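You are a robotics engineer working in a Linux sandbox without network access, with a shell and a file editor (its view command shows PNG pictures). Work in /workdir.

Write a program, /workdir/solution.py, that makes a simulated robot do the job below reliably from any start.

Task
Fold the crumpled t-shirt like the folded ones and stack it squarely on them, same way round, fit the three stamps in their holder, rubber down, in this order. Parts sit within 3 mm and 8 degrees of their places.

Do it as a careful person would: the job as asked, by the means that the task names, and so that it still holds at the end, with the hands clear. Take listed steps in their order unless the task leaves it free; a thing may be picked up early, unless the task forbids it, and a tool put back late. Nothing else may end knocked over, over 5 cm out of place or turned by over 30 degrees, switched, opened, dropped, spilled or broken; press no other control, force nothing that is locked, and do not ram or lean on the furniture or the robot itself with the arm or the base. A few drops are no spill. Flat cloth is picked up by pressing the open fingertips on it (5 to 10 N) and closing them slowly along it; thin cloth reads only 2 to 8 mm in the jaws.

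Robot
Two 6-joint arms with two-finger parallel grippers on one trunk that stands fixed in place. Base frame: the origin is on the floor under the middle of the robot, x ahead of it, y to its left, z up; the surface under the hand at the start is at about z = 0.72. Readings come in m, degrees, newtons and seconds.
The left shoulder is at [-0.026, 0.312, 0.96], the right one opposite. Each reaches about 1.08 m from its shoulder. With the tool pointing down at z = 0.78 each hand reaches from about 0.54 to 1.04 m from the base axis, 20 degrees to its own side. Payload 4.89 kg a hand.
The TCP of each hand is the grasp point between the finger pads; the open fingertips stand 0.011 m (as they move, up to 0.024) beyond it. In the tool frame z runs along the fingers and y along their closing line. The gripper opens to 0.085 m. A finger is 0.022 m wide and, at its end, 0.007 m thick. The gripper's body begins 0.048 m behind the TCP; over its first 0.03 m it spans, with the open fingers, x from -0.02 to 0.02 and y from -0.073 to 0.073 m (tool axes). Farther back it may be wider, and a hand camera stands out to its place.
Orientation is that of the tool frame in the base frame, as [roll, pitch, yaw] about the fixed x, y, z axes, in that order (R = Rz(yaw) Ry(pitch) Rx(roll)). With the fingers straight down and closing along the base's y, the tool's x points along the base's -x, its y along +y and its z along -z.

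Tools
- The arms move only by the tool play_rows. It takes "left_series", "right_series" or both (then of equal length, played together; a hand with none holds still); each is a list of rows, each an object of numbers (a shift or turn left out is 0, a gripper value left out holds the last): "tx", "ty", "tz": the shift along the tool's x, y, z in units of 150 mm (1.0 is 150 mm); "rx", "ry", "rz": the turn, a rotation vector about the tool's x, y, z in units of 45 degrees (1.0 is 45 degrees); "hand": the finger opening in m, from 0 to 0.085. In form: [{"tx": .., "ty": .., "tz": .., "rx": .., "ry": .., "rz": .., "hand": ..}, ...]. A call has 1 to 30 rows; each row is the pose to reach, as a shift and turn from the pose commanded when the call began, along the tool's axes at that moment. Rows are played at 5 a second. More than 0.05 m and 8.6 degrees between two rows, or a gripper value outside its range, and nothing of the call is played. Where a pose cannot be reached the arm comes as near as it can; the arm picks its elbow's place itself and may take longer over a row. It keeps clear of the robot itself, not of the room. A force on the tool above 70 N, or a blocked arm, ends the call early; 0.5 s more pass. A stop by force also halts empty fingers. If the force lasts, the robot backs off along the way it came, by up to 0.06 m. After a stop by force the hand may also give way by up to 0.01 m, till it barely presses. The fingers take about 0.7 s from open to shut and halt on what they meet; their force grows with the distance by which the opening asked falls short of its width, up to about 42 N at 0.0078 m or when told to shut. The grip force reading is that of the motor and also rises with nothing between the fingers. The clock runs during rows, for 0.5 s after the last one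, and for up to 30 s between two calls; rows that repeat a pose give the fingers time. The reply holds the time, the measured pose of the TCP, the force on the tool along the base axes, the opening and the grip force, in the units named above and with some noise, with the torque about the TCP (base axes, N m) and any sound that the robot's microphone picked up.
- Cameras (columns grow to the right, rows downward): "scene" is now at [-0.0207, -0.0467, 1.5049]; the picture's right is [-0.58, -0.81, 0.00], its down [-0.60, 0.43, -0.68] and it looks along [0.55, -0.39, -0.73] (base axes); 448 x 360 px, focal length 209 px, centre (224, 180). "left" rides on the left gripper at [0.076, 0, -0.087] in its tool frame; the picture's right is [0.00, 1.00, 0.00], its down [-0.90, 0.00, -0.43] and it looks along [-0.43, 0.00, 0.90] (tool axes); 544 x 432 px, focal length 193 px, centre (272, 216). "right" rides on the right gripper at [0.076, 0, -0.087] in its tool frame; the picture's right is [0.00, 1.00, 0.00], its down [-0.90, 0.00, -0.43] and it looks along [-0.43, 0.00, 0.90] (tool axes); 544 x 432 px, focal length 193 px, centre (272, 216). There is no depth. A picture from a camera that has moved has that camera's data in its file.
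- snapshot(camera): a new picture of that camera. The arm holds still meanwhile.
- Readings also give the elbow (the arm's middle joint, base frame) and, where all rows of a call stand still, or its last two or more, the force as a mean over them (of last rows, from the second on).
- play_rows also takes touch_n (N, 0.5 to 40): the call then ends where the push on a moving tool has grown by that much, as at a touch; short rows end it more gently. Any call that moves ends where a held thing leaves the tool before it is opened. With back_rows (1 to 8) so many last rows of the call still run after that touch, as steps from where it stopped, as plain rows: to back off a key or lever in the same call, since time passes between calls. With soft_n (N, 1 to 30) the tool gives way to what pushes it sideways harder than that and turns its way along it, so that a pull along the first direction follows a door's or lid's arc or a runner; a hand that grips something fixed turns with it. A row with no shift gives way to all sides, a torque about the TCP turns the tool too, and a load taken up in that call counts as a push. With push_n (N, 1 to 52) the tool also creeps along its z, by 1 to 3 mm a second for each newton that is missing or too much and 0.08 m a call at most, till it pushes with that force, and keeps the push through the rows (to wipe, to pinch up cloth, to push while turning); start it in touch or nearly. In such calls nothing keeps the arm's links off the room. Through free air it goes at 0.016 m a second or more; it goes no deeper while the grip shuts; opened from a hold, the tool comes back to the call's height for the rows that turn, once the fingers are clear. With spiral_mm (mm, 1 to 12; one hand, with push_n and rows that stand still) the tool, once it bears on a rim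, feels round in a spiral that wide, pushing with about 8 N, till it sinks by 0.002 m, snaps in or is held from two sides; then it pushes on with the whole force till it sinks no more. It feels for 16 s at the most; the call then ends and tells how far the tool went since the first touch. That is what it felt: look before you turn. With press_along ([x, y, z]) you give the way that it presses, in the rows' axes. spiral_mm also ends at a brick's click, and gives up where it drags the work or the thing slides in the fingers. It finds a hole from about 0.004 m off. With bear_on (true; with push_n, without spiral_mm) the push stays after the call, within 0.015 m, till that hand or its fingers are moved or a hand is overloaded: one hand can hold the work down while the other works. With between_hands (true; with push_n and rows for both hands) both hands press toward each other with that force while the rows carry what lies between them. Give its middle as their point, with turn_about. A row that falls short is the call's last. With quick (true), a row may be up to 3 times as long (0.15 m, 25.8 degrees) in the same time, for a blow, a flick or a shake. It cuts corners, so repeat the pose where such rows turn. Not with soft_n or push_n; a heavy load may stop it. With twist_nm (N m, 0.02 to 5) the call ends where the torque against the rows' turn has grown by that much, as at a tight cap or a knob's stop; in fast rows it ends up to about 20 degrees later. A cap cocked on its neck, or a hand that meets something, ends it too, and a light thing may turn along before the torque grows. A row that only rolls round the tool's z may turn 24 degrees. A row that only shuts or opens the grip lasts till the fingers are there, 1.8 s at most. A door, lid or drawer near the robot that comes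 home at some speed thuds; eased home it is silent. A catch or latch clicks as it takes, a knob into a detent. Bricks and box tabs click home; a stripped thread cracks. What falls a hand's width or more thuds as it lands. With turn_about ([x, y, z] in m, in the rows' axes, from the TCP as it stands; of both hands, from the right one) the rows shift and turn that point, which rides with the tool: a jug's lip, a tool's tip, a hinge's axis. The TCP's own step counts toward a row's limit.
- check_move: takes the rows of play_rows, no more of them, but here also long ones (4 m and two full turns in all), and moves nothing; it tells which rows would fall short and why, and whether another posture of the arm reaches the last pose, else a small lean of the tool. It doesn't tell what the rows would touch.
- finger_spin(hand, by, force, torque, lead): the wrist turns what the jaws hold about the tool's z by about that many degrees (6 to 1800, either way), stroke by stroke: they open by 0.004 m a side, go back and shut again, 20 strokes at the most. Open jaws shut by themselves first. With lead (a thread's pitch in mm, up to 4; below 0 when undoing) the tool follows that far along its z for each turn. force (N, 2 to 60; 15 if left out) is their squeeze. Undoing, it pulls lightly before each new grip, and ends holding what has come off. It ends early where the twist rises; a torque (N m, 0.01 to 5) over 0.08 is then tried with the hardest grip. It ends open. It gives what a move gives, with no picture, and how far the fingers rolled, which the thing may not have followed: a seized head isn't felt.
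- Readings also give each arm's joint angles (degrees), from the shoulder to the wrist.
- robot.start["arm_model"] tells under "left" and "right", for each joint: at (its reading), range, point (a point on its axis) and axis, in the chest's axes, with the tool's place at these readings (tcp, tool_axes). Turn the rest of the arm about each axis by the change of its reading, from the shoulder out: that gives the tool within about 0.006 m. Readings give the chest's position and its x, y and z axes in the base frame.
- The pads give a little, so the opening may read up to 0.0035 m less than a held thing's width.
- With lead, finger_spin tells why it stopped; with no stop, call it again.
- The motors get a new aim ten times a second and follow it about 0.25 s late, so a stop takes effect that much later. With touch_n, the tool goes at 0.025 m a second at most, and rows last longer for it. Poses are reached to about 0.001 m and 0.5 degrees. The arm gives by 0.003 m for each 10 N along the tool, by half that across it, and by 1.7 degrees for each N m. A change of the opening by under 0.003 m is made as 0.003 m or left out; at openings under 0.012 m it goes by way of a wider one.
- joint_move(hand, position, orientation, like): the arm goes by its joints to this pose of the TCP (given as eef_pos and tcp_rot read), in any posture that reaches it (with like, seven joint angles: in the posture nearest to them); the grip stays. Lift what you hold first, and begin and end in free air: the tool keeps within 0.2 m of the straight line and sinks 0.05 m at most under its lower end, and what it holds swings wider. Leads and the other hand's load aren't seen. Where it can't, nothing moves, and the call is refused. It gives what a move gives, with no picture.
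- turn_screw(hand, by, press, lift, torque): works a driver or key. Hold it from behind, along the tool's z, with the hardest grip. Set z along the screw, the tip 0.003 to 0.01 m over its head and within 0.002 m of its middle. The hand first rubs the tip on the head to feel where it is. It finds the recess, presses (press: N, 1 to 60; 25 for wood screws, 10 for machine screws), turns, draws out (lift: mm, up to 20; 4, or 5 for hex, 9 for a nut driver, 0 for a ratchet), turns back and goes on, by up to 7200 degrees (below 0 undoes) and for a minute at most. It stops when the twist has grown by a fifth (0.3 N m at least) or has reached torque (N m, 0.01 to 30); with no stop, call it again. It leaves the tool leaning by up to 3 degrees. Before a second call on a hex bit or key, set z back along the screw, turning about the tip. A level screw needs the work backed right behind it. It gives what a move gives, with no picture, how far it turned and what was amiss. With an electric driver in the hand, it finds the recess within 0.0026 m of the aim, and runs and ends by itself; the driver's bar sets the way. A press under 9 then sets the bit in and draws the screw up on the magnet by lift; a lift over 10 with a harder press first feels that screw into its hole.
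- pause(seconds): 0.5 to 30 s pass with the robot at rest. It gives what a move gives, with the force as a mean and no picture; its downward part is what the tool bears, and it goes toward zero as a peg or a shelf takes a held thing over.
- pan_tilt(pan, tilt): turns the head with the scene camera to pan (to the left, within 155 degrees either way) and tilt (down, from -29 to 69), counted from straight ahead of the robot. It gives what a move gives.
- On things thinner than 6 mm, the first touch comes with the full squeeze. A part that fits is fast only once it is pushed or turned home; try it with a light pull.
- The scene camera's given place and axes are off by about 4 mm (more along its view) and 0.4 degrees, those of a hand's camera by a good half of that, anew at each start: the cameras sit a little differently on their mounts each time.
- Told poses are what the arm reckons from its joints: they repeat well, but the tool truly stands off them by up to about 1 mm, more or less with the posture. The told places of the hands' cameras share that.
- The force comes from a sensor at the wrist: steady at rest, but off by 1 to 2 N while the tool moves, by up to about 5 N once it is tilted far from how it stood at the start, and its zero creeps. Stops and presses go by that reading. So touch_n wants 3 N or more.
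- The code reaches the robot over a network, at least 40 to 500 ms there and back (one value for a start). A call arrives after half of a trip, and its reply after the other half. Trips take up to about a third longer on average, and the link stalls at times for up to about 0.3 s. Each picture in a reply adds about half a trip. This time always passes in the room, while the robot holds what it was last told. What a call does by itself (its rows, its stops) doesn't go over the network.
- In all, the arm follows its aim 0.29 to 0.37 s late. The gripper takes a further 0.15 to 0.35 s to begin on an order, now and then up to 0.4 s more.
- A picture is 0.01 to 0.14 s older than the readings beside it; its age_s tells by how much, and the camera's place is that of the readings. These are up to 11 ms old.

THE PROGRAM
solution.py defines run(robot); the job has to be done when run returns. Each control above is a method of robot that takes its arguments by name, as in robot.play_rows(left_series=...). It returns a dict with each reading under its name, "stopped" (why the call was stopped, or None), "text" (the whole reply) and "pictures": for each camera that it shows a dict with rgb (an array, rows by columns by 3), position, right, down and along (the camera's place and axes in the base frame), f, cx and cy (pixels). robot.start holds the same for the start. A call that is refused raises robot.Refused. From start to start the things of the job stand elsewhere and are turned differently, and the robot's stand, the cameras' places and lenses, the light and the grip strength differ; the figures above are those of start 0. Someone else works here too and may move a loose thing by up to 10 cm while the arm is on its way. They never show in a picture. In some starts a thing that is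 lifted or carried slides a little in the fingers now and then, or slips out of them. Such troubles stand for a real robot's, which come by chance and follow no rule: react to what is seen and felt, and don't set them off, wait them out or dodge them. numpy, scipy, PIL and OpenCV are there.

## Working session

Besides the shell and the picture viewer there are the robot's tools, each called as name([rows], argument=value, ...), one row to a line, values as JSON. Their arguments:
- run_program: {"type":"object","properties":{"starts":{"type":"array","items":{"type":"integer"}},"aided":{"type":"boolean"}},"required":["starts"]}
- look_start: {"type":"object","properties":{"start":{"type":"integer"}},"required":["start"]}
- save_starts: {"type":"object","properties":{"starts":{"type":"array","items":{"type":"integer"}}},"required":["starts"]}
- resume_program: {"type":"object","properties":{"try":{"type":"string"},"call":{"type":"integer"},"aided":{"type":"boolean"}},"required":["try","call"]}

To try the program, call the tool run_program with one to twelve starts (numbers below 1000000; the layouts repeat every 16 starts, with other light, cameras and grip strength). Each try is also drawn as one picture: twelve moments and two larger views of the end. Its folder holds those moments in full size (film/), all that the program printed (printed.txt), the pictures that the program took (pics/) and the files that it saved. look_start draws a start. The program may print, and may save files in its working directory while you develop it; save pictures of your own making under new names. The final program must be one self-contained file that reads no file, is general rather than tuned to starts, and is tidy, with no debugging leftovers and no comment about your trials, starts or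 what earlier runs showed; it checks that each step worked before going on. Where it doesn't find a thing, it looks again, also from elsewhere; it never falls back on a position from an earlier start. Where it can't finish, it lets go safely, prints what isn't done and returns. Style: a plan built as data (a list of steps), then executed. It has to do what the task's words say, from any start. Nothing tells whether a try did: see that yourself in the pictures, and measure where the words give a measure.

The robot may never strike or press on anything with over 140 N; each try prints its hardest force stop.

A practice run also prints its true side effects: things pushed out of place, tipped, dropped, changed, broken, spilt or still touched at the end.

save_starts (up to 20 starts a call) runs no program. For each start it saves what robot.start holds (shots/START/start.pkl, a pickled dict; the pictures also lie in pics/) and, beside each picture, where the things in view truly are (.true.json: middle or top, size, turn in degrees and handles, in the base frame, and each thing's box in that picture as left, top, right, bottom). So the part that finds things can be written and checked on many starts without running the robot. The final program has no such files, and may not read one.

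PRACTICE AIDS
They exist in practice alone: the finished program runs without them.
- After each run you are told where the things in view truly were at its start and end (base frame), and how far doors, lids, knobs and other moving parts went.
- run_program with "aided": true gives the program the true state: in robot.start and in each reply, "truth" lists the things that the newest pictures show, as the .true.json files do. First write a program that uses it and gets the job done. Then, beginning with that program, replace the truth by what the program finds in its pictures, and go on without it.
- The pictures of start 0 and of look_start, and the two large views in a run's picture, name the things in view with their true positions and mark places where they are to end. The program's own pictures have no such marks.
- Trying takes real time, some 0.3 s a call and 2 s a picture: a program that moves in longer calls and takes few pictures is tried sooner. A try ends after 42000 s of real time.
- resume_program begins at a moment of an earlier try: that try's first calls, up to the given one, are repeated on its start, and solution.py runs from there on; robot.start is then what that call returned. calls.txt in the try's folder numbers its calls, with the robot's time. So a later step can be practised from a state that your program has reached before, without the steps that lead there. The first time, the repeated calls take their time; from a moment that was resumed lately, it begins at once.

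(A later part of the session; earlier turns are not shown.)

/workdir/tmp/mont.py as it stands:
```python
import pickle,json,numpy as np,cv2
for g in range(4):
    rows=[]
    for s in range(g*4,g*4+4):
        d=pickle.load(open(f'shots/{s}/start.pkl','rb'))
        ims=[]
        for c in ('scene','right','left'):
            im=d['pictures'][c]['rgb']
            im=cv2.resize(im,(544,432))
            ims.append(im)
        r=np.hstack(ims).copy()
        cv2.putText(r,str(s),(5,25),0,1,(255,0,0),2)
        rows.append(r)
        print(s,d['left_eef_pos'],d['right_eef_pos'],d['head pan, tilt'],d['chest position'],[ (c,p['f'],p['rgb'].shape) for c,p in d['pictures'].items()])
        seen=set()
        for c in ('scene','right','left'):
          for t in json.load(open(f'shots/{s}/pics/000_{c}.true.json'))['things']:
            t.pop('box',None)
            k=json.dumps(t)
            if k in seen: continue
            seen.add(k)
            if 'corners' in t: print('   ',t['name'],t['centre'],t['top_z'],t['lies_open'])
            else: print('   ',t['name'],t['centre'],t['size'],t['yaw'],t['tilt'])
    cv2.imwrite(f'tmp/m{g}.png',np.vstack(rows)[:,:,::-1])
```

```bash
cd /workdir && cat src/c_shirt.py src/d_plan.py dev/dbg.py
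```

```text
# ---------------------------------------------------------------- the shirt's shape
# The shirt's own frame: the origin is the top of the collar, and x points from the hem to the collar.

HALF_PATTERN = np.array([(-0.012, 0.0), (-0.009, 0.025), (0.0, 0.048), (-0.012, 0.056), (-0.046, 0.133),
                         (-0.105, 0.238), (-0.196, 0.197), (-0.18, 0.155), (-0.425, 0.148)])
PATTERN, PATTERN_NORMALS = resampled(np.vstack([HALF_PATTERN, HALF_PATTERN[:0:-1] * (1, -1)]), 0.008)
SHIRT_LENGTH = 0.425


def rigid_fit(own, found, weights):
    a, b = (np.average(points, axis=0, weights=weights) for points in (own, found))
    moments = ((own - a) * weights[:, None]).T @ (found - b)
    angle = np.degrees(np.arctan2(moments[0, 1] - moments[1, 0], np.trace(moments)))
    return vec(*(b - turned(a, angle)), angle)


def nearness(a, b):
    return np.exp(-norm(a[:, None] - b[None]) ** 2 / (2 * 0.08 ** 2))


class Fit:
    """The pattern laid on the cloth's outline, and bent a little to follow it."""

    def __init__(self, cloth, place, usable=True):
        tree = cKDTree(np.hstack([cloth.outline, 0.025 * cloth.normals]))
        self.place, self.pull = np.array(place, float), np.zeros_like(PATTERN)
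        kernel = nearness(PATTERN, PATTERN)
        for reach, bend in [(0.035, False)] * 3 + [(0.022, False)] * 5 + [(0.025, True)] * 6 + [(0.017, True)] * 4:
            points = self.at(PATTERN)
            normals = turned(unit(np.roll(points, -1, axis=0) - np.roll(points, 1, axis=0)), -90)
            distance, index = tree.query(np.hstack([points, 0.025 * normals]))
            weights = np.maximum(1 - (distance / reach) ** 2, 0) * usable + 1e-6
            if bend:
                misses = cloth.outline[index] - placed(PATTERN, self.place)
                self.pull = np.linalg.solve(kernel + np.diag(0.7 / weights), misses)
            else:
                self.place = rigid_fit(PATTERN, cloth.outline[index], weights)
        self.matched = distance < 0.012

    def at(self, own):
        own = np.asarray(own, float)
        return placed(own, self.place) + (nearness(own.reshape(-1, 2), PATTERN) @ self.pull).reshape(own.shape)


class Cloth:
    """The shirt as it shows from above."""

    def __init__(self, picture, gap, middle, ignore=None, z=TABLE_Z + 0.004):
        self.grid = Grid(middle - 0.44, middle + 0.44, 0.002)
        self.rgb, self.seen = from_above(picture, self.grid, z, gap)
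        blue = self.seen & (blueness(self.rgb) > 0.08) & (self.rgb[..., 2] > 0.95 * self.rgb[..., 1])
        if ignore is not None:
            blue &= ~ignore(self.grid.points)
        self.mask = ndimage.binary_fill_holes(largest(ndimage.binary_opening(blue, iterations=1)))
        if self.mask.sum() * self.grid.cell ** 2 < 0.008:
            raise Setback("the shirt is not in view")
        self.points = self.grid.points[self.mask]
        self.middle = self.points.mean(0)
        self.outline, self.normals = self.grid.outline(self.mask)

    def edge(self, near, inwards, within=0.03):
        """Where the cloth begins on the line through near."""
        line = near + np.arange(-within, within, 0.001)[:, None] * inwards
        on = self.grid.read(self.mask, line) > 0.5
        return line[np.argmax(on)] if on.any() and not on[0] else near


# ---------------------------------------------------------------- finding room for the arms
# A track is a row of poses of the closed fingertips. Tracks come as an array
# (choice, hand, pose, 6), and a way is one choice with its hands and TCP poses.

TALL_Z = 1.0
PARKED = {hand: pose((0.36, 0.66 * SIDE[hand]), 1.15, 30 * SIDE[hand]) for hand in HANDS}
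AMPLE = 0.06


def tracks_at(tracks, places):
    """Tracks given in a thing's own frame, for each of its places."""
    places = np.reshape(places, (-1, 1, 1, 3))
    return pose(placed(tracks[..., :2], places), tracks[..., 2], tracks[..., 3] + places[..., 2],
                turned(tracks[..., 4:], places[..., 2]))


def soft_least(margins, axis=0):
    return -0.012 * np.log(np.sum(np.exp(-np.clip(margins, -1, 1) / 0.012), axis) + np.exp(-AMPLE / 0.012))


class Room:
    """Where the tables are clear and where tall things stand."""

    def __init__(self, grid, clear, tall):
        self.grid, self.clear, self.tall = grid, clear, tall
        self.clear_depth, self.tall_distance = grid.depth(clear), -grid.depth(tall)

    def clearance(self, points):
        return self.grid.read(self.clear_depth, points, -1.0)

    def arm_margin(self, hand, p):
        """How far (m) the arm is from its limits and from tall things."""
        stretch = posture(hand, p).stretch
        middles, radii = arm_balls(hand, p)
        beside = np.maximum(self.grid.read(self.tall_distance, middles[..., :2], 1.0), 0)
        free = np.hypot(beside, np.maximum(middles[..., 2] - TALL_Z, 0)) - radii
        return np.min([STRETCH_LIMIT + 0.01 - stretch, stretch - STRETCH_LEAST, free.min(-1),
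                       0.002 * (ROLL_LIMIT - abs(roll(hand, p)))], 0)

    def ways(self, tracks, hands=HANDS, flips=(0, 180)):
        """For each choice of tracks its margin, and a function that gives a choice's way."""
        options = []
        for order in itertools.permutations(hands, tracks.shape[1]):
            variants = [[self.variant(hand, tracks, role, flip) for flip in flips] for role, hand in enumerate(order)]
            for chosen in itertools.product(*variants):
                way = {hand: poses for hand, (poses, _) in zip(order, chosen)}
                margins = [margin for _, margin in chosen]
                if len(way) == 2:
                    apart = np.full(len(tracks), -0.2)
                    hopeful = np.minimum(*margins) > -0.04
                    apart[hopeful] = arms_apart(way["left"][hopeful], way["right"][hopeful]).min(-1) + 0.012
                    margins.append(apart)
                options.append((soft_least(np.array(margins)), way))
        margins = np.array([margin for margin, _ in options])
        return margins.max(0), lambda i: {hand: poses[i] for hand, poses in options[margins[:, i].argmax()][1].items()}

    def variant(self, hand, tracks, role, flip):
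        tips = tracks[:, role]
        poses = tips.copy()
        aloft = poses[..., 2] > TABLE_Z + 0.012
        poses[..., :3] = tips[..., :3] - fingertip(0) * pointing(poses)
        poses[aloft] = within_reach(hand, poses[aloft])
        poses[..., :3] = tips[..., :3] - fingertip(0) * pointing(poses)
        poses[..., 3] += flip
        if tracks.shape[1] == 2:
            across = wrap(bearing(SIDE[hand] * (tips - tracks[:, 1 - role])) - 90)
            poses[..., 3] = np.unwrap(poses[..., 3] - across, period=360) + across
            poses[..., 3] -= 360 * np.round(roll(hand, poses).mean(-1, keepdims=True) / 360)
        else:
            poses[..., 3] -= 360 * np.round(roll(hand, poses) / 360)
        awkward = 0.0004 * norm(poses[..., 4:] - tips[..., 4:]).max(-1) + 0.00003 * abs(roll(hand, poses)).max(-1)
        return poses, np.minimum(self.arm_margin(hand, poses).min(-1), AMPLE - awkward)

    def places(self, footprint, count=700):
        """Places at which a flat shape lies on clear table, and its margin at each."""
        spots = self.grid.points[::2, ::2][self.clear_depth[::2, ::2] > 0.08]
        spots = spots[np.max([norm(spots - foot) for foot in ARM_FOOT.values()], 0) < 1.0]
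        angles = np.arange(-180, 180, 10.0)
        middle = (footprint.min(0) + footprint.max(0)) / 2
        origins = spots[:, None] - turned(middle, angles)
        places = np.dstack([origins, np.broadcast_to(angles, origins.shape[:2])]).reshape(-1, 3)
        margins = self.clearance(placed(footprint, places[:, None])).min(-1)
        scatter = np.random.default_rng(0).uniform(0, 0.03, len(places))
        best = np.argsort(-np.minimum(margins, 0.03) - scatter)[:count]
        return places[best], margins[best]


# ---- dev harness
import time, json, pickle, traceback
LOG=open('log.txt','w')
np.set_printoptions(precision=3,suppress=True,linewidth=200)
def log(*a): print(*a,file=LOG,flush=True)
HEAPS={0:(.462,-.886),1:(.362,-.058),2:(.385,-.039),3:(.429,-.774),4:(.363,-.822),5:(.376,-.895),6:(.852,-.318),7:(.39,-.868),8:(.392,-.117),9:(.364,-.062),10:(.344,-.027),11:(.424,-.176),12:(.462,-.009),13:(.355,-.019),14:(.41,-.075),15:(.326,-.047)}
class Spy:
    def __init__(s,robot):
        s.r=robot; s.start=robot.start; s.Refused=robot.Refused; s.n=0; s.true={}; s.note(s.start); s.tag=''
    def note(s,r):
        for t in r.get('truth',[]):
            if t['name']=='folded blue t-shirt' and t['centre'][2]<.74: continue
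            s.true[t['name']]=t
    def layout(s):
        c=s.true['blue t-shirt']['centre'][:2]; return min(HEAPS,key=lambda k:norm(vec(*HEAPS[k])-c))
    def __getattr__(s,name):
        def f(**k):
            t=time.time()
            try: r=getattr(s.r,name)(**k)
            except s.Refused as e: log('REFUSED',name,e); raise
            s.n+=1; s.note(r)
            if name=='check_move': return r
            if name=='snapshot':
                sh=s.true.get('blue t-shirt')
                log(s.n,'snap',k['camera'],s.tag,*([sh['own_corners'],sh['neck'],sh['lies_open'],sh['top_z']] if sh else []))
                p=dict(r['pictures'][k['camera']]); fn='s%03d_%s_%s'%(s.n,k['camera'],s.tag)
                cv2.imwrite(fn+'.png',p.pop('rgb')[:,:,::-1]); p={a:np.array(b).tolist() for a,b in p.items()}
                if sh: p['own']=sh['own_corners']+[sh['neck']]
                json.dump(p,open(fn+'.json','w')); return r
            log(s.n,name.replace('play_rows','go'),*['%s=%s'%(a.replace('_series',''),b if 'series' not in a else len(b)) for a,b in k.items()],'real %.0f'%(time.time()-t),'t',r.get('t'),(r.get('stopped') or '')[:90],
              *['%s %s F%s g%s/%s'%(h[0],r.get(h+'_eef_pos'),r.get(h+'_contact_force'),r.get(h+'_finger_gap'),r.get(h+'_grasp_force')) for h in HANDS if h+'_series' in k])
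            extra=[l for l in r['text'].split('\n') if not l.startswith(('t:','left_','right_','chest','head','left joints','right joints','stopped in'))]
            if extra: log('     ',extra)
            return r
        return f
```

```bash
cd /workdir && cat dev/e5.py dev/mock.py dev/vw.py dev/mont.py
```

```text
def tipz(h): return TABLE_Z+h
def touch(edge,inw,depth): return pose(edge+inw*depth,tipz(.002),bearing(inw)-90)
def fold_track(edge,inw,depth,a,b,lean=30,rest=.018):
    n=turned(unit(b-a),90); p=edge+inw*depth
    if (a-p)@n<0: n=-n
    r=(a-p)@n; y0=bearing(inw)-90; dy=2*wrap(bearing(n)-bearing(inw))
    out=[touch(edge,inw,depth)]
    for t in (.25,.5,.75,1):
        out.append(pose(p+n*(r-.002)*(1-np.cos(np.pi*t)),tipz(.004+(rest-.004)*t+.8*r*np.sin(np.pi*t)),y0+dy*t,-n*lean*t))
    return np.array(out)
def lay_track(p,yaw,d,L,lean=30,rest=.014,extra=.04):
    return np.array([pose(p-d*(L+extra),tipz(L+.04),yaw),pose(p-d*(L+extra-.02),tipz(L-.01),yaw),pose(p-d*.07,tipz(.05),yaw,-d*lean*.7),pose(p,tipz(rest),yaw,-d*lean)])
class X:
    def __init__(s,robot):
        s.spy=Spy(robot); s.a=Arms(s.spy); s.L=s.spy.layout()
        s.g,s.depth,s.tilt,s.style,s.far,s.half={1:(.04,.03,3,0,'sleeve',('hem',2)),2:(.04,.03,3,1,'sleeve',('collar',2)),9:(.035,.043,0,2,'sleeve',('hem',1)),
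            12:(.05,.025,0,0,'hem',('collar',1)),13:(.04,.02,6,1,'hem',('collar',2)),14:(.05,.03,12,0,'hem',('hem',2))}[s.L]
        lx,ly={1:(.641,-.33),2:(.691,-.28),9:(.641,-.23),14:(.641,-.33),12:(.691,-.28),13:(.641,-.23)}[s.L]
        g=Grid((0,-1.3),(1.4,1.3),.01); x,y=g.points[...,0],g.points[...,1]
        tall=(abs(x-lx)<.1)&(abs(y-ly)<.215); clear=(x>lx-.451)&(x<lx+.17)&(y>ly-.24)&(y<ly+.72)&~tall
        for k,t in s.spy.true.items():
            if 'stamp' in k: clear&=norm(g.points-t['centre'][:2])>.04
        s.room=Room(g,clear,tall); t=s.spy.true['folded blue t-shirt']; s.pile=vec(*t['centre'][:2],t['yaw']+90); s.edge=lx-.451; s.ly=ly
    def own(s):
        t=s.spy.true['blue t-shirt']; return np.array(t['own_corners']+[t['neck']])[:,:2]
    def goto(s,P,gaps={},then=()):
        a=s.a; hi=lambda p: within_reach_h(p)
        up={h:within_reach(h,raised(a.pose(h),max(0,1.0-a.pose(h)[2]))) for h in P}
        ov={h:within_reach(h,raised(P[h],max(0,1.0-P[h][2]))) for h in P}
        a.move(Leg(up),Leg(ov,gaps=gaps),Leg(P),*then)
    def look(s,tag,hand='right',c=None,park=True,onpile=False):
        a=s.a
        if c is None: c=vec(*s.spy.true['blue t-shirt']['centre'][:2])
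        out=unit(c-ARM_FOOT[hand])
        for lean in range(0,50,5):
            p=pose(c,TABLE_Z,0,out*lean); p[:3]-=(.3 if onpile else .48)*pointing(p)
            if posture(hand,p).stretch<.77: break
        P={hand:p}
        if park: P[other(hand)]=PARKED[other(hand)]
        s.goto(P,{hand:OPEN}); s.spy.tag=tag
        ig=lambda q:(abs(unplaced(q,s.pile))<(.15,.13)).all(-1)
        return Cloth(a.snapshot(hand),OPEN,c,None if onpile else ig)
    def pinch(s,T,inw,g=None,park=True,tilt=None):
        a=s.a; g=g or s.g; tilt=s.tilt if tilt is None else tilt; todo=dict(T)
        for k in range(3):
            P={}
            for h,p in todo.items():
                q=pose(p[:2]-inw[h]*(g/2-.008*k),tipz(.004+g/2*np.sin(np.radians(tilt))),p[3],inw[h]*tilt); q[:3]-=fingertip(g)*pointing(q); P[h]=q
            H={h:raised(p,.05) for h,p in P.items()}; G={h:g for h in P}
            if k==0:
                if park and len(P)==1: o=other(list(P)[0]); H[o]=PARKED[o]
                s.goto(H,G); a.move(Leg(P,.12))
            else: a.move(Leg({},gaps=G),Leg({h:raised(p,.02) for h,p in P.items()},GENTLE),Leg(P,.08))
            P={h:a.aim(h) for h in P}; legs=[Leg({},gaps=G)]*3
            if s.style==0: legs+=[grip_leg(P,0.0)]
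            else:
                for t in (.33,.67,1):
                    sh=(g/2 if s.style==1 else .003)
                    legs.append(Leg({h:P[h]+vec(*(inw[h]*sh*t),0,0,0,0) for h in P},sh/.55,{h:g*(1-t) for h in P}))
                legs+=[grip_leg(P,0.0)]
            a.play(*legs,push_n=6)
            s.spy.tag='pinch'
            for h in P: a.snapshot(h)
            todo={h:p for h,p in todo.items() if a.gap(h)<.0006}; tilt=min(tilt,3)
            if not todo: return
        raise Setback('pinch')
    def follow(s,way,i,j,v): return [Leg({h:w[k] for h,w in way.items()},v) for k in range(i,j)]
    def release(s,hs,snap=True):
        a=s.a; s.spy.tag='laid'
        if snap: a.snapshot(list(hs)[0])
        P={h:a.pose(h) for h in hs}
        for h,p in P.items(): p[:3]-=.04*pointing(p)
        a.move(grip_leg(hs,.03),Leg(P,.12),Leg({h:raised(p,.05) for h,p in P.items()},BRISK))
    def fold(s,tr,inws,g=None,tilt=None):
        m,way=s.room.ways(np.array(tr)[None]); way=way(0); log('fold margin',m,list(way))
        inw={h:inws[int(np.argmin([norm(t[0,:2]-w[0,:2]) for t in tr]))] for h,w in way.items()}
        s.pinch({h:w[0] for h,w in way.items()},inw,g,tilt=tilt)
        s.a.move(*s.follow(way,1,5,GENTLE)); s.release(way)
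    def side_tracks(s,sg,at,turn,edge=lambda p,d:p):
        a,b=at(vec(-.03,sg*.088)),at(vec(-.425,sg*.076)); inws=[turned(vec(.41,-sg*.91),turn),turned(vec(0,-sg),turn)]
        return [fold_track(edge(at(p),d),d,s.depth,a,b) for p,d in zip((vec(-.128,sg*.228),vec(-.403,sg*.148)),inws)],inws
    def half_tracks(s,place,edge=lambda p,d:p):
        end,n=s.half; d=turned(vec(1 if end=='hem' else -1,0),place[2]); tr=[]
        for y in ((0,) if n==1 else (.055,-.055) if end=='hem' else (.068,-.068)):
            p=vec(-.425 if end=='hem' else -.015,y)
            t=fold_track(edge(placed(p,place),d),d,max(s.depth,.03),placed(vec(-.22,0),place),placed(vec(-.22,1),place),rest=.026)
            t[:,4:]+=turned(vec(0,-np.sign(y)*6),place[2]); tr.append(t)
        return tr,[d]*n
    def flat_places(s):
        foot=np.vstack([PATTERN[::5],[(.03,0),(-.46,.14),(-.46,-.14)]]); places,m=s.room.places(foot); ms=[m+.01]
        for tr in (s.side_tracks(1,lambda p:p,0)[0],s.side_tracks(-1,lambda p:p,0)[0],s.half_tracks(vec(0,0,0))[0]):
            ms.append(s.room.ways(tracks_at(np.array(tr),places))[0]-.01)
        m=soft_least(np.array(ms)); i=np.argsort(-m)[:200]; log('flat',places[i[0]],np.array(ms)[:,i[0]]); return places[i],m[i]
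    def main(s):
        a=s.a; places,pm=s.flat_places(); a.call('pan_tilt',pan=5,tilt=52)
        k=s.own()[3]; c=s.look('heap','left'); d=unit(c.middle-k); x0=s.edge+.17; y0=s.ly+.34
        T=touch(k,d,s.depth+.005); T[3]=wrap(T[3],180)
        s.pinch({'left':T},{'left':d})
        a.move(Leg({'left':raised(a.pose('left'),.08)},GENTLE),Leg({'left':within_reach('left',pose((x0,y0-.22),1.28,T[3]))}),Leg({'left':pose((x0+.02,y0+.24),.80,T[3])},BRISK))
        c=s.look('wedge',park=False); o=s.own(); P=a.pose('left')[:2]
        k=o[2] if s.far=='sleeve' else o[1]; d=unit(P-k)
        if s.far=='sleeve': k=k+turned(d,90)*np.sign((o[1]-o[2])@turned(d,90))*.008
        T=touch(c.edge(k,d),d,s.depth); T[3]=wrap(T[3],180)
        s.pinch({'right':T},{'right':d},park=False)
        L=.34 if s.far=='sleeve' else .29; w=norm(a.pose('left')[:3]-a.pose('right')[:3])-.03; ym=y0+.1
        at=lambda x,z,w,l=0:{h:pose((x,ym+SIDE[h]*w/2),z,0,(l,0)) for h in HANDS}
        a.move(Leg(at(x0+.08,1.13,w),BRISK)); a.play(Leg(at(x0+.08,1.13,.6),.05),touch_n=3)
        s.spy.tag='taut'; a.snapshot('scene'); w=norm(a.pose('left')[:3]-a.pose('right')[:3])-.015
        foot=np.array([(.03,y*w/2) for y in (-1.1,-.5,0,.5,1.1)]+[(-L/2,y*.21) for y in (-1,1)]+[(-L,y*.14) for y in (-1,0,1)])
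        pl,fm=s.room.places(foot,3000); nxt=[(-.3,.125),(-.3,-.125)] if s.far=='sleeve' else [(-.06,.24),(-.22,.08)]
        nm=s.room.ways(tracks_at(np.array([[pose(p,tipz(.002),90)] for p in nxt]),pl))[0]
        lay=tracks_at(np.array([lay_track(vec(0,SIDE[h]*w/2),0,vec(1,0),L-.03,lean=0,rest=.012,extra=.01) for h in HANDS]),pl); lay[...,3]=wrap(lay[...,3],180)
        m,way=s.room.ways(lay,flips=(0,)); i=np.argmax(soft_least(np.array([m,fm+.01,nm,.06-.001*abs(wrap(pl[:,2],180))]))); log('spread',pl[i],m[i],fm[i],nm[i]); way=way(i)
        a.move(*s.follow(way,0,1,BRISK),*s.follow(way,1,3,.3),*s.follow(way,3,4,GENTLE)); s.release(HANDS,False)
        for attempt in range(4):
            c=s.look('open%d'%attempt); o=s.own(); op=s.spy.true['blue t-shirt']['lies_open']
            cr=lambda p,q:p[0]*q[1]-p[1]*q[0]
            hem=norm(o[0]-o[1])>.265
            if hem:
                mid=(o[0]+o[1])/2; up=turned(unit(o[0]-o[1]),-90); faceup=up@(c.middle-mid)>0; up=up if faceup else -up
                place=vec(*(mid+up*.425),bearing(up))
                if op>.88 and not faceup and norm(o[4]-mid)>.39 and norm(o[2]-o[3])>.42 and attempt: break
            if attempt==3: return
            if hem and (attempt!=1 or s.far!='sleeve' or norm(o[4]-mid)<.39):
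                fit=Fit(c,place,PATTERN[:,0]<-.25); hold=np.array([(-.425,.125),(-.425,-.125)]); inws=np.array([(1.,0),(1,0)]); d=vec(-1,0); L=.41
            else:
                up=turned(unit(o[3]-o[2]),-90); faceup=up@(o[4]-o[2])>0; up=up if faceup else -up
                fit=Fit(c,vec(*(o[4]+up*.012),bearing(up)),PATTERN[:,0]>-.11); hold=np.array([(-.041,.122),(-.041,-.122)]); inws=np.array([(-.92,-.39),(-.92,.39)]); d=vec(1,0); L=.37
            log('hold',hold[0],faceup,fit.place)
            iw=turned(inws,fit.place[2]); T=np.array([touch(c.edge(fit.at(p),i,.015),i,s.depth) for p,i in zip(hold,iw)])
            U=T.copy(); U[:,2]=tipz(L+.06); U[:,:2]+=iw.mean(0)*.08
            mir=vec(1,-1 if faceup else 1)
            lay=np.array([lay_track((p+i*s.depth)*mir,bearing(i)-90+(180 if faceup else 0),d,L) for p,i in zip(hold,inws)])
            lay=tracks_at(lay,places); tr=np.concatenate([np.broadcast_to(np.stack([T,U],1),(len(places),2,2,6)),lay],2)
            m,way=s.room.ways(tr); i=np.argmax(soft_least(np.array([m,pm]))); way=way(i); log('lay',places[i],m[i],pm[i])
            inw={h:iw[int(np.argmin(norm(T[:,:2]-w[0,:2])))] for h,w in way.items()}
            s.pinch({h:w[0] for h,w in way.items()},inw)
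            legs=s.follow(way,1,2,BRISK); l,r=way['left'],way['right']
            for t in np.arange(1,7)/6:
                mix=lambda v:v[1]+(v[2]-v[1])*t
                ang=mix(wrap(bearing(l-r)-90))+90; wd=mix(norm((l-r)[:,:2])); cen=mix(l+r)[:2]/2; P={}
                for h in HANDS: p=mix(way[h]); p[:2]=cen+SIDE[h]*heading(ang)*wd/2; P[h]=within_reach(h,p)
                legs.append(Leg(P,BRISK))
            a.move(*legs); s.spy.tag='hang'; a.snapshot('scene')
            a.move(*s.follow(way,3,5,.3),*s.follow(way,5,6,GENTLE)); s.release(HANDS)
        for sg in (1,-1):
            fit=Fit(c,place,True if sg==1 else PATTERN[:,1]<.06); place=fit.place; log('place',place)
            s.fold(*s.side_tracks(sg,fit.at,place[2],c.edge)); c=s.look('side%d'%sg)
        q=unplaced(c.points,place); ys=[np.percentile(q[abs(q[:,0]-x)<.03,1],[1,99]).mean() for x in (-.1,-.35)]
        place=vec(*placed(vec(0,ys[0]+(ys[0]-ys[1])*.4),place),place[2]+np.degrees((ys[0]-ys[1])/.25)); log('strip',place)
        s.fold(*s.half_tracks(place,c.edge)); c=s.look('half')
        e=heading(place[2])*(1 if s.half[0]=='hem' else -1); k=c.edge(c.middle+e*.11,-e,.06); dp=.045
        T=touch(k,-e,dp); U=T.copy(); U[2]=tipz(.3); U[:2]-=e*.12; pd=heading(s.pile[2])
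        lay=lay_track(s.pile[:2]+pd*(.105-dp),T[3]+s.pile[2]-bearing(e)+(180 if s.half[0]=='hem' else 0),pd,.19,lean=20,rest=.016,extra=0); lay[:,2]+=.042
        lay[:2,4:]-=pd*15
        m,way=s.room.ways(np.vstack([T,U,lay])[None,None],('left',)); way=way(0); log('carry',m,way)
        s.pinch({'left':way['left'][0]},{'left':-e},.06,tilt=max(s.tilt,4))
        a.move(*s.follow(way,1,2,GENTLE)); s.spy.tag='carry'; a.snapshot('scene'); a.snapshot('left')
        a.move(*s.follow(way,2,3,.3)); a.move(*s.follow(way,3,6,.15)); s.release(['left'])
        s.look('pile','left',s.pile[:2]+pd*.03,onpile=True)
def run(robot):
    try: X(robot).main()
    except Exception: log(traceback.format_exc())
# kinematic mock: no cloth physics; shows a flat template shirt. usage: mock.py layout
import sys,pickle,json,os
L=int(sys.argv[1]); src=open('/workdir/solution.py').read(); os.makedirs('/workdir/tmp/mock',exist_ok=True); os.chdir('/workdir/tmp/mock')
exec(compile(src,'/workdir/solution.py','exec'))
class Mock:
    class Refused(Exception): pass
    def __init__(s):
        s.start=pickle.load(open(f'/workdir/shots/{L}/start.pkl','rb')); s.st=dict(s.start); s.st['text']=''
        s.st['truth']=s.start['truth']=json.load(open(f'/workdir/shots/{L}/pics/000_scene.true.json'))['things']; s.place=vec(.35,.15,180); s.n=0
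    def shirt(s,place):
        s.place=place; t=dict(s.st['truth'][0]); q=placed(np.array([(-.425,-.148),(-.425,.148),(-.105,.238),(-.105,-.238),(-.012,0),(-.2,0)]),place); q=np.c_[q,[.72]*6].round(3).tolist()
        t.update(own_corners=q[:4],neck=q[4],centre=q[5],lies_open=1); s.st['truth']=[t]+s.st['truth'][1:]
    def pan_tilt(s,**k): return dict(s.st)
    pause=pan_tilt
    def snapshot(s,camera):
        if camera=='scene': return dict(pictures=s.start['pictures'],text='')
        R=Rotation.from_euler('xyz',s.st[camera+'_tcp_rot'],degrees=True).as_matrix()
        p=dict(position=s.st[camera+'_eef_pos']+R@[.076,0,-.087],right=R@[0,1,0],down=R@[-.9025,0,-.4307],along=R@[-.4307,0,.9025],f=192.7,cx=272,cy=216)
        for l in open('log.txt'):
            if l.startswith('lay ['): s.shirt(vec(*map(float,l[5:l.index(']')].split())))
            if l.startswith('spread ['): q=vec(*map(float,l[8:l.index(']')].split())); s.shirt(vec(*placed(vec(.1,0),q),q[2]))
        im=np.full((432,544,3),(200,190,160),np.uint8); cv2.fillPoly(im,[np.stack(project(p,placed(PATTERN,s.place),.724),-1).clip(-2000,2000).round().astype('i4')],(100,155,175)); p['rgb']=im
        return dict(pictures={camera:p},truth=s.st['truth'],text='')
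    def play_rows(s,**k):
        a=Arms(s); a.readings=s.st; R0={h:Rotation.from_euler('xyz',s.st[h+'_tcp_rot'],degrees=True) for h in HANDS}; p0={h:vec(*s.st[h+'_eef_pos']) for h in HANDS}
        hs=[h for h in HANDS if h+'_series' in k]; n=len(k[hs[0]+'_series']); assert n<=30
        for i in range(n):
            for h in hs:
                v=np.array([[0]*6]+[list(r.values())[:6] for r in k[h+'_series']]); d=v[i+1]-v[i]; q=3 if k.get('quick') else 1
                assert norm(d[:3])*.15<=.05*q and norm(d[3:])*45<=8.6*q or (Rotation.from_rotvec(v[i,3:]*45,degrees=True).inv()*Rotation.from_rotvec(v[i+1,3:]*45,degrees=True)).magnitude()<.15*q and norm(d[:3])*.15<=.05*q,(d,q)
                s.st[h+'_eef_pos']=(p0[h]+R0[h].apply(v[i+1,:3]*.15)).round(4).tolist(); s.st[h+'_tcp_rot']=(R0[h]*Rotation.from_rotvec(v[i+1,3:]*45,degrees=True)).as_euler('xyz',degrees=True).tolist()
                if 'hand' in k[h+'_series'][i]: s.st[h+'_finger_gap']=max(.004,k[h+'_series'][i]['hand'])
                p=a.pose(h); st=posture(h,p).stretch
                if st>.815 or st<.16 or abs(roll(h,p))>168: log('WARN',h,i,p,st,roll(h,p))
            ap=arms_apart(a.pose('left'),a.pose('right'))
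            if ap<-.015: log('WARN apart',i,ap)
        return dict(s.st)
t=time.time(); run(Mock()); print('time',time.time()-t)
import cv2,json,glob,numpy as np,sys
def load(f):
    p={k:np.array(v) for k,v in json.load(open(f[:-4]+'.json')).items()}; p['rgb']=cv2.imread(f)[:,:,::-1].copy(); return p
def ortho(p,X,Y,z=.72):
    d=np.stack([X,Y,X*0+z],-1)-p['position']; w=d@p['along']; w=np.where(w>.01,w,1e-6)
    u=p['cx']+p['f']*(d@p['right'])/w-.5; v=p['cy']+p['f']*(d@p['down'])/w-.5
    return cv2.remap(p['rgb'],u.astype('f4'),v.astype('f4'),cv2.INTER_CUBIC)
def top(f,cx,cy,half=.32,n=480,z=.725):
    res=2*half/n
    X,Y=np.meshgrid(cx+half-np.arange(n)*res,cy+half-np.arange(n)*res,indexing='ij')
    im=ortho(load(f),X,Y,z).copy()
    for x in np.arange(0,1.4,.1):
        for y in np.arange(-1.2,1.2,.1): cv2.circle(im,(int((cy+half-y)/res),int((cx+half-x)/res)),2 if abs(y)<.01 or abs(x-.5)<.01 else 1,(255,0,255),-1)
    p=f.split('/'); cv2.putText(im,p[1]+' '+p[-1][:-4],(3,14),0,.5,(0,0,0),1)
    return im
def save(ims,cols,out='tmp/a.png'):
    ims=list(ims)
    while len(ims)%cols: ims.append(ims[0]*0)
    cv2.imwrite(out,np.vstack([np.hstack(ims[i:i+cols]) for i in range(0,len(ims),cols)])[:,:,::-1])
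def pics(run,s): return sorted(glob.glob(f'runs/{run:03d}_start{s}/pics/*.png'))
import sys,cv2,numpy as np,os
# usage: mont.py out cols scale files...
out,cols,sc=sys.argv[1],int(sys.argv[2]),float(sys.argv[3])
ims=[]
for f in sys.argv[4:]:
    im=cv2.imread(f)
    if not ims: W,H=int(im.shape[1]*sc),int(im.shape[0]*sc)
    k=min(W/im.shape[1],H/im.shape[0])
    im=cv2.resize(im,(min(W,round(im.shape[1]*k)),min(H,round(im.shape[0]*k))),interpolation=cv2.INTER_CUBIC if k>1 else cv2.INTER_AREA)
    im=cv2.copyMakeBorder(im,0,H-im.shape[0],0,W-im.shape[1],0)
    p=f.split('/'); lab=(p[1][:3]+' ' if p[0]=='runs' else '')+os.path.basename(f)[:-4]
    cv2.putText(im,lab,(3,14),0,.5,(0,0,0),3); cv2.putText(im,lab,(3,14),0,.5,(0,255,255),1); ims.append(im)
while len(ims)%cols: ims.append(ims[0]*0)
cv2.imwrite(out,np.vstack([np.hstack(ims[i:i+cols]) for i in range(0,len(ims),cols)]))
```

```bash
cd /workdir && ls runs/007_start*/ | head -200 | tr '\n' ' '; echo; cat runs/007_start2/log.txt | cut -c1-260
```

```text
runs/007_start1/: calls.txt film film.png log.txt pics printed.txt s003_left_heap.json s003_left_heap.png s007_left_pinch.json s007_left_pinch.png s010_right_wedge.json s010_right_wedge.png s014_right_pinch.json s014_right_pinch.png s017_scene_taut.json s017_scene_taut.png s021_right_open0.json s021_right_open0.png s025_left_pinch.json s025_left_pinch.png s026_right_pinch.json s026_right_pinch.png s028_scene_hang.json s028_scene_hang.png s030_left_laid.json s030_left_laid.png solution.py  runs/007_start12/: calls.txt film film.png log.txt pics printed.txt s003_left_heap.json s003_left_heap.png s007_left_pinch.json s007_left_pinch.png s010_right_wedge.json s010_right_wedge.png s014_right_pinch.json s014_right_pinch.png s017_scene_taut.json s017_scene_taut.png s021_right_open0.json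 s021_right_open0.png s025_left_pinch.json s025_left_pinch.png s026_right_pinch.json s026_right_pinch.png s028_scene_hang.json s028_scene_hang.png s030_left_laid.json s030_left_laid.png s033_right_open1.json s033_right_open1.png s037_left_pinch.json s037_left_pinch.png s038_right_pinch.json s038_right_pinch.png s040_scene_hang.json s040_scene_hang.png s042_left_laid.json s042_left_laid.png s045_right_open2.json s045_right_open2.png solution.py  runs/007_start13/: calls.txt film film.png log.txt pics printed.txt s003_left_heap.json s003_left_heap.png s007_left_pinch.json s007_left_pinch.png s010_right_wedge.json s010_right_wedge.png s014_right_pinch.json s014_right_pinch.png s017_scene_taut.json s017_scene_taut.png s021_right_open0.json s021_right_open0.png s025_right_pinch.json s025_right_pinch.png s026_left_pinch.json s026_left_pinch.png s028_scene_hang.json s028_scene_hang.png s030_left_laid.json s030_left_laid.png s033_right_open1.json s033_right_open1.png solution.py  runs/007_start14/: calls.txt film film.png log.txt pics printed.txt s003_left_heap.json s003_left_heap.png s007_left_pinch.json s007_left_pinch.png s010_right_wedge.json s010_right_wedge.png solution.py  runs/007_start2/: calls.txt film film.png log.txt pics printed.txt s003_left_heap.json s003_left_heap.png s007_left_pinch.json s007_left_pinch.png s010_right_wedge.json s010_right_wedge.png s014_right_pinch.json s014_right_pinch.png s017_scene_taut.json s017_scene_taut.png s021_right_open0.json s021_right_open0.png s025_left_pinch.json s025_left_pinch.png s026_right_pinch.json s026_right_pinch.png s028_scene_hang.json s028_scene_hang.png s030_left_laid.json s030_left_laid.png s033_right_open1.json s033_right_open1.png s037_left_pinch.json s037_left_pinch.png s038_right_pinch.json s038_right_pinch.png s040_left_laid.json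 s040_left_laid.png s043_right_side1.json s043_right_side1.png s047_left_pinch.json s047_left_pinch.png s048_right_pinch.json s048_right_pinch.png s050_left_laid.json s050_left_laid.png s053_right_side-1.json s053_right_side-1.png s057_left_pinch.json s057_left_pinch.png s058_right_pinch.json s058_right_pinch.png s060_left_laid.json s060_left_laid.png s063_right_half.json s063_right_half.png s067_left_pinch.json s067_left_pinch.png s069_scene_carry.json s069_scene_carry.png s070_left_carry.json s070_left_carry.png s073_left_laid.json s073_left_laid.png s076_left_pile.json s076_left_pile.png solution.py  runs/007_start9/: calls.txt film film.png log.txt pics printed.txt s003_left_heap.json s003_left_heap.png s007_left_pinch.json s007_left_pinch.png s010_right_wedge.json s010_right_wedge.png s014_right_pinch.json s014_right_pinch.png s017_scene_taut.json s017_scene_taut.png s021_right_open0.json s021_right_open0.png 
flat [ 0.639  0.324 50.   ] [0.012 0.036 0.036 0.003]
1 pan_tilt pan=5 tilt=52 real 5 t 2.3 
2 go left=10 right=10 quick=True real 9 t 6.3  l [0.3865, -0.0381, 1.2006] F[0.0, 0.0, -0.1] g0.0852/0.0 r [0.3601, -0.6601, 1.1498] F[0.4, -0.1, -0.3] g0.0852/0.1
3 snap left heap [[0.339, -0.042, 0.723], [0.379, -0.051, 0.721], [0.426, -0.114, 0.721], [0.372, 0.064, 0.721]] [0.439, -0.029, 0.726] 0.21 0.838
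4 go left=5 right=5 quick=True real 47 t 10.5  l [0.373, 0.049, 0.7969] F[-0.3, 0.0, 0.1] g0.04/0.0 r [0.3602, -0.6599, 1.1497] F[0.5, 0.5, 0.1] g0.0852/0.0
5 go left=4 real 42 t 12.3  l [0.3745, 0.0508, 0.7473] F[0.0, 0.2, 1.0] g0.04/0.1
6 go left=8 push_n=6 real 90 t 15.7  l [0.378, 0.0311, 0.7468] F[-0.5, 0.9, 5.7] g0.004/8.9
7 snap left pinch [[0.338, -0.043, 0.723], [0.379, -0.052, 0.721], [0.426, -0.114, 0.721], [0.377, 0.03, 0.721]] [0.441, -0.029, 0.727] 0.19 0.823
8 go left=18 quick=True real 165 t 20.8  l [0.4288, 0.2994, 0.8008] F[0.4, -0.2, 0.0] g0.0036/8.5
9 go right=8 quick=True real 92 t 24.4  r [0.4, 0.066, 1.1967] F[0.2, 0.6, -0.3] g0.0852/0.0
10 snap right wedge [[0.431, 0.073, 0.724], [0.315, -0.112, 0.722], [0.423, -0.129, 0.721], [0.428, 0.3, 0.774]] [0.456, 0.083, 0.722] 0.39 0.788
11 go right=6 quick=True real 73 t 28.1  r [0.4141, -0.129, 0.7972] F[0.2, -0.2, -0.1] g0.04/0.1
12 go right=4 real 35 t 30.0  r [0.415, -0.13, 0.748] F[0.4, -0.4, 0.5] g0.04/0.1
13 go right=8 push_n=6 real 89 t 32.7  r [0.4162, -0.1109, 0.7474] F[-0.2, -2.5, 6.7] g0.004/26.0
14 snap right pinch [[0.431, 0.073, 0.724], [0.315, -0.112, 0.722], [0.415, -0.111, 0.722], [0.428, 0.3, 0.774]] [0.457, 0.083, 0.722] 0.38 0.788
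15 go left=7 right=7 quick=True real 143 t 35.7  l [0.4904, 0.3518, 1.1298] F[0.1, 0.1, -0.5] g0.0036/8.9 r [0.489, -0.0318, 1.1301] F[-0.1, 0.4, -0.4] g0.004/25.2
16 go left=12 right=12 touch_n=3 real 139 t 38.5 stopped in row 5 (left hand): the force on the tool changed by as much as was asked; the c l [0.4909, 0.3863, 1.1295] F[0.2, -2.6, 0.3] g0.004/9.5 r [0.489, -0.0661, 1.1298] F[0.4, 2.3, -0.2] g0.004/25.9
17 snap scene taut [[0.475, 0.274, 0.819], [0.467, -0.022, 0.835], [0.488, -0.067, 1.105], [0.489, 0.387, 1.103]] [0.496, 0.164, 1.02] 0.18 1.127
spread [  0.619   0.06  -40.   ] 0.045106228135068115 0.03329151 0.045552821532621746
18 go left=15 right=15 quick=True real 216 t 43.8  l [0.7585, 0.2289, 0.7557] F[-0.9, -0.8, 0.3] g0.0036/9.1 r [0.4802, -0.1082, 0.7566] F[0.7, 1.3, 0.2] g0.004/25.9
19 go left=5 right=5 real 101 t 46.5  l [0.7584, 0.2289, 0.8458] F[-0.1, -0.3, 0.0] g0.0296/0.0 r [0.4797, -0.108, 0.8461] F[0.0, -0.5, -0.5] g0.03/0.0
20 go left=9 right=9 quick=True real 10 t 49.5  l [0.3601, 0.6596, 1.1518] F[-0.1, -0.4, 0.3] g0.0296/0.1 r [0.5332, 0.1037, 1.2005] F[0.2, -0.2, -0.3] g0.0852/0.0
21 snap right open0 [[0.462, 0.342, 0.722], [0.276, 0.084, 0.729], [0.474, -0.118, 0.728], [0.755, 0.238, 0.721]] [0.556, 0.11, 0.722] 0.74 0.745
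hold [-0.425  0.125] True [  0.709  -0.028 -35.072]
lay [ 0.589  0.325 60.   ] 0.022032512878593872 -0.003358391624362946
22 go left=7 right=7 quick=True real 8 t 52.6  l [0.4473, 0.317, 0.7974] F[0.0, -0.4, 0.6] g0.0396/0.0 r [0.2945, 0.1006, 0.7966] F[0.2, -0.3, 0.2] g0.0404/0.0
23 go left=4 right=4 real 24 t 54.4  l [0.4458, 0.3171, 0.7469] F[0.2, 0.0, 0.3] g0.0396/0.0 r [0.2943, 0.1027, 0.747] F[0.7, -0.2, 0.0] g0.0404/0.0
24 go left=8 right=8 push_n=6 real 73 t 57.0  l [0.462, 0.3052, 0.746] F[-1.4, 1.0, 6.5] g0.004/26.1 r [0.3109, 0.0921, 0.746] F[-0.7, 1.2, 4.4] g0.0029/26.0
25 snap left pinch [[0.464, 0.328, 0.728], [0.304, 0.082, 0.731], [0.474, -0.118, 0.728], [0.755, 0.238, 0.721]] [0.555, 0.11, 0.722] 0.71 0.744
26 snap right pinch [[0.464, 0.328, 0.728], [0.304, 0.082, 0.731], [0.474, -0.118, 0.728], [0.755, 0.238, 0.721]] [0.555, 0.11, 0.722] 0.71 0.744
27 go left=14 right=14 quick=True real 94 t 61.9  l [0.7249, 0.3092, 1.1938] F[-0.1, -0.2, -0.2] g0.0036/25.7 r [0.5003, 0.42, 1.1851] F[-0.9, -2.7, -1.4] g0.0029/26.1
28 snap scene hang [[0.747, 0.311, 1.177], [0.495, 0.436, 1.175], [0.455, 0.442, 0.834], [0.742, 0.285, 0.824]] [0.622, 0.36, 0.757] 0.17 1.184
29 go left=13 right=13 quick=True real 112 t 66.3  l [0.494, -0.09, 0.7544] F[-0.2, 0.5, -0.5] g0.0036/25.7 r [0.2761, 0.0376, 0.7538] F[0.4, -1.3, -1.2] g0.0029/25.9
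30 snap left laid [[0.519, -0.082, 0.746], [0.27, 0.051, 0.742], [0.36, 0.367, 0.727], [0.736, 0.164, 0.73]] [0.604, 0.325, 0.722] 0.89 0.749
31 go left=5 right=5 real 149 t 69.4  l [0.484, -0.1071, 0.8397] F[0.3, 0.4, -0.8] g0.0304/0.1 r [0.2658, 0.0197, 0.838] F[-0.3, -2.1, -1.0] g0.0296/0.1
32 go left=10 right=10 quick=True real 19 t 72.5  l [0.3619, 0.6589, 1.152] F[0.0, -0.2, -0.1] g0.0304/0.1 r [0.4701, 0.126, 1.1984] F[0.1, -0.6, -0.3] g0.0852/0.0
33 snap right open1 [[0.514, -0.108, 0.735], [0.259, 0.04, 0.729], [0.36, 0.367, 0.727], [0.736, 0.164, 0.73]] [0.604, 0.325, 0.722] 0.93 0.749
place [ 0.601  0.334 58.031]
fold margin [0.029] ['left', 'right']
34 go left=9 right=9 quick=True real 14 t 76.1  l [0.3531, 0.3538, 0.7963] F[0.4, 0.4, 0.3] g0.0404/0.0 r [0.2643, 0.0629, 0.7983] F[0.7, -0.2, 0.0] g0.0396/0.1
35 go left=4 right=4 real 52 t 77.9  l [0.3562, 0.3521, 0.747] F[-0.2, 0.3, 0.5] g0.0404/0.1 r [0.2653, 0.0624, 0.7472] F[0.4, -0.1, 0.1] g0.0396/0.0
36 go left=8 right=8 push_n=6 real 182 t 80.5  l [0.3762, 0.35, 0.7459] F[-1.5, 0.0, 5.1] g0.0032/25.7 r [0.2823, 0.0527, 0.7462] F[-1.8, 0.1, 7.5] g0.0029/25.9
37 snap left pinch [[0.506, -0.108, 0.734], [0.269, 0.035, 0.736], [0.38, 0.364, 0.733], [0.735, 0.164, 0.73]] [0.601, 0.325, 0.722] 0.91 0.746
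38 snap right pinch [[0.506, -0.108, 0.734], [0.269, 0.035, 0.736], [0.38, 0.364, 0.733], [0.735, 0.164, 0.73]] [0.601, 0.325, 0.722] 0.91 0.746
39 go left=10 right=10 real 227 t 84.6  l [0.5796, 0.2313, 0.7595] F[0.1, 0.5, -0.1] g0.0032/25.8 r [0.3666, 0.0013, 0.7581] F[-1.6, 0.2, 2.0] g0.0023/25.8
40 snap left laid [[0.507, -0.108, 0.734], [0.355, -0.016, 0.745], [0.587, 0.243, 0.744], [0.735, 0.164, 0.73]] [0.601, 0.325, 0.722] 0.7 0.764
41 go left=5 right=5 real 70 t 88.0  l [0.5967, 0.2218, 0.845] F[-0.1, 0.5, -0.4] g0.03/0.0 r [0.3836, -0.0083, 0.8434] F[-1.3, -0.8, 1.4] g0.0304/0.1
42 go left=12 right=12 quick=True real 8 t 91.6  l [0.3597, 0.6584, 1.1512] F[0.2, -0.1, 0.5] g0.03/0.1 r [0.4924, 0.1118, 1.197] F[0.1, -0.6, -0.7] g0.0852/0.0
43 snap right side1 [[0.507, -0.108, 0.734], [0.359, -0.014, 0.724], [0.59, 0.224, 0.734], [0.735, 0.164, 0.73]] [0.601, 0.325, 0.722] 0.71 0.754
place [ 0.596  0.333 59.369]
fold margin [0.038] ['left', 'right']
44 go left=9 right=9 quick=True real 9 t 95.1  l [0.7158, 0.1477, 0.7968] F[0.3, 0.0, 0.3] g0.04/0.1 r [0.5094, -0.0874, 0.7981] F[-0.1, 0.1, -0.3] g0.0396/0.1
45 go left=4 right=4 real 51 t 96.9  l [0.7166, 0.1476, 0.7472] F[0.2, 0.1, 0.7] g0.04/0.2 r [0.51, -0.0852, 0.7477] F[0.1, 0.0, 0.4] g0.0396/0.1
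46 go left=8 right=8 push_n=6 real 194 t 101.0  l [0.7054, 0.1644, 0.7469] F[-0.9, 0.4, 8.9] g0.0048/5.7 r [0.494, -0.0743, 0.746] F[1.4, -0.9, 7.1] g0.0036/9.1
47 snap left pinch [[0.489, -0.096, 0.734], [0.36, -0.015, 0.724], [0.59, 0.224, 0.734], [0.723, 0.18, 0.738]] [0.601, 0.325, 0.722] 0.67 0.754
48 snap right pinch [[0.489, -0.096, 0.734], [0.36, -0.015, 0.724], [0.59, 0.224, 0.734], [0.723, 0.18, 0.738]] [0.601, 0.325, 0.722] 0.67 0.754
49 go left=8 right=8 quick=True real 63 t 104.8  l [0.55, 0.2649, 0.7582] F[-0.1, 0.4, 0.3] g0.004/2.5 r [0.4148, -0.0247, 0.7577] F[2.0, -0.1, -1.6] g0.0036/8.6
50 snap left laid [[0.412, -0.049, 0.752], [0.36, -0.015, 0.724], [0.59, 0.224, 0.731], [0.558, 0.286, 0.747]] [0.601, 0.324, 0.722] 0.51 0.762
51 go left=5 right=5 real 37 t 107.8  l [0.5327, 0.2764, 0.8428] F[-0.4, 0.3, 0.1] g0.03/0.1 r [0.3987, -0.014, 0.8421] F[1.6, 0.2, -1.7] g0.0304/0.0
52 go left=7 right=7 quick=True real 6 t 110.3  l [0.3608, 0.6593, 1.151] F[-0.1, -0.1, 0.6] g0.03/0.1 r [0.4701, 0.1218, 1.1993] F[0.6, -0.5, -0.4] g0.0852/0.0
53 snap right side-1 [[0.4, -0.041, 0.74], [0.36, -0.015, 0.724], [0.589, 0.224, 0.73], [0.552, 0.287, 0.735]] [0.6, 0.324, 0.722] 0.51 0.752
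strip [ 0.606  0.327 56.58 ]
fold margin [0.022] ['left', 'right']
54 go left=11 right=11 quick=True real 6 t 114.1  l [0.533, 0.3485, 0.7943] F[0.0, 0.1, 0.4] g0.04/0.1 r [0.6529, 0.271, 0.7967] F[0.5, -0.3, -0.2] g0.04/0.1
55 go left=4 right=4 real 14 t 115.9  l [0.5349, 0.3481, 0.7472] F[-0.3, 0.4, 1.1] g0.04/0.7 r [0.6532, 0.2703, 0.7474] F[-0.2, 0.0, 0.2] g0.04/0.0
56 go left=8 right=8 push_n=6 real 120 t 119.3  l [0.5242, 0.3317, 0.7474] F[1.0, 1.5, 6.2] g0.0044/5.9 r [0.6419, 0.2534, 0.7463] F[0.6, 0.0, 6.2] g0.0048/7.6
57 snap left pinch [[0.4, -0.04, 0.74], [0.359, -0.015, 0.724], [0.588, 0.224, 0.731], [0.552, 0.286, 0.735]] [0.589, 0.3, 0.734] 0.49 0.752
58 snap right pinch [[0.4, -0.04, 0.74], [0.359, -0.015, 0.724], [0.588, 0.224, 0.731], [0.552, 0.286, 0.735]] [0.589, 0.3, 0.734] 0.49 0.752
59 go left=14 right=14 real 294 t 124.1  l [0.3241, 0.0273, 0.7655] F[0.2, 0.4, -0.1] g0.0036/3.8 r [0.4416, -0.0505, 0.7648] F[-0.5, -1.3, -0.8] g0.0036/6.3
60 snap left laid [[0.398, -0.039, 0.74], [0.353, -0.017, 0.724], [0.453, 0.036, 0.75], [0.486, 0.068, 0.728]] [0.389, -0.001, 0.759] 0.27 0.765
61 go left=5 right=5 real 116 t 127.0  l [0.3103, 0.0133, 0.85] F[0.1, 0.8, -0.2] g0.0304/0.1 r [0.4338, -0.0696, 0.8497] F[-0.4, -1.7, -1.1] g0.0296/0.0
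62 go left=11 right=11 quick=True real 20 t 130.3  l [0.3574, 0.6597, 1.1508] F[0.0, -0.2, 0.3] g0.0304/0.0 r [0.4351, 0.062, 1.1998] F[0.3, -0.4, -0.2] g0.0852/0.0
63 snap right half [[0.399, -0.039, 0.736], [0.354, -0.017, 0.724], [0.455, 0.038, 0.75], [0.486, 0.068, 0.728]] [0.37, -0.027, 0.741] 0.28 0.765
carry [0.051] {'left': array([[  0.394,   0.003,   0.746, -33.42 ,   0.   ,   0.   ],
       [  0.46 ,   0.103,   1.044, -33.42 ,   0.   ,   0.   ],
       [  0.259,   0.659,   1.015,  94.   , -14.963,  -1.046],
       [  0.278,   0.661,   0.965,  94.   , -14.963,  -1.046],
       [  0.378,   0.668,   0.835,  94.   , -13.966,  -0.977],
       [  0.45 ,   0.673,   0.801,  94.   , -19.951,  -1.395]])}
64 go left=10 right=10 quick=True real 13 t 134.0  l [0.3764, -0.0212, 0.7927] F[0.4, -0.2, 0.5] g0.0605/0.0 r [0.3592, -0.6598, 1.151] F[0.5, -0.3, -0.1] g0.0852/0.0
65 go left=4 real 35 t 135.9  l [0.3767, -0.0233, 0.7445] F[-0.2, 0.0, 0.5] g0.0605/0.1
66 go left=8 push_n=6 real 111 t 139.5  l [0.3943, 0.0011, 0.7467] F[0.5, 1.1, 7.3] g0.0044/25.4
67 snap left pinch [[0.414, -0.01, 0.749], [0.371, -0.007, 0.735], [0.454, 0.037, 0.75], [0.486, 0.067, 0.728]] [0.395, 0.0, 0.74] 0.25 0.772
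68 go left=10 real 55 t 143.0  l [0.4599, 0.1038, 1.0431] F[0.4, -0.2, -0.5] g0.0044/25.3
69 snap scene carry [[0.481, 0.093, 1.044], [0.443, 0.102, 1.041], [0.504, 0.093, 0.941], [0.475, 0.079, 0.896]] [0.46, 0.103, 1.037] 0.09 1.052
70 snap left carry [[0.481, 0.092, 1.044], [0.442, 0.102, 1.04], [0.505, 0.094, 0.942], [0.477, 0.079, 0.896]] [0.46, 0.102, 1.037] 0.09 1.052
71 go left=11 quick=True real 63 t 147.2  l [0.26, 0.6596, 1.0139] F[0.4, -0.4, -0.3] g0.004/25.7
72 go left=11 real 76 t 150.6  l [0.451, 0.6725, 0.8008] F[-0.9, 0.3, 0.6] g0.004/25.8
73 snap left laid [[0.448, 0.699, 0.801], [0.465, 0.645, 0.776], [0.365, 0.716, 0.794], [0.329, 0.692, 0.772]] [0.449, 0.673, 0.795] 0.22 0.812
74 go left=5 real 61 t 153.6  l [0.464, 0.6735, 0.8889] F[0.0, 0.2, -0.1] g0.03/0.0
75 go left=8 right=8 quick=True real 9 t 156.2  l [0.4125, 0.67, 1.0195] F[0.2, 0.2, 0.2] g0.0852/0.0 r [0.3598, -0.6602, 1.15] F[0.1, -0.2, 0.2] g0.0852/0.1
76 snap left pile [[0.452, 0.703, 0.793], [0.465, 0.647, 0.776], [0.36, 0.716, 0.795], [0.328, 0.691, 0.771]] [0.462, 0.671, 0.79] 0.23 0.809
```

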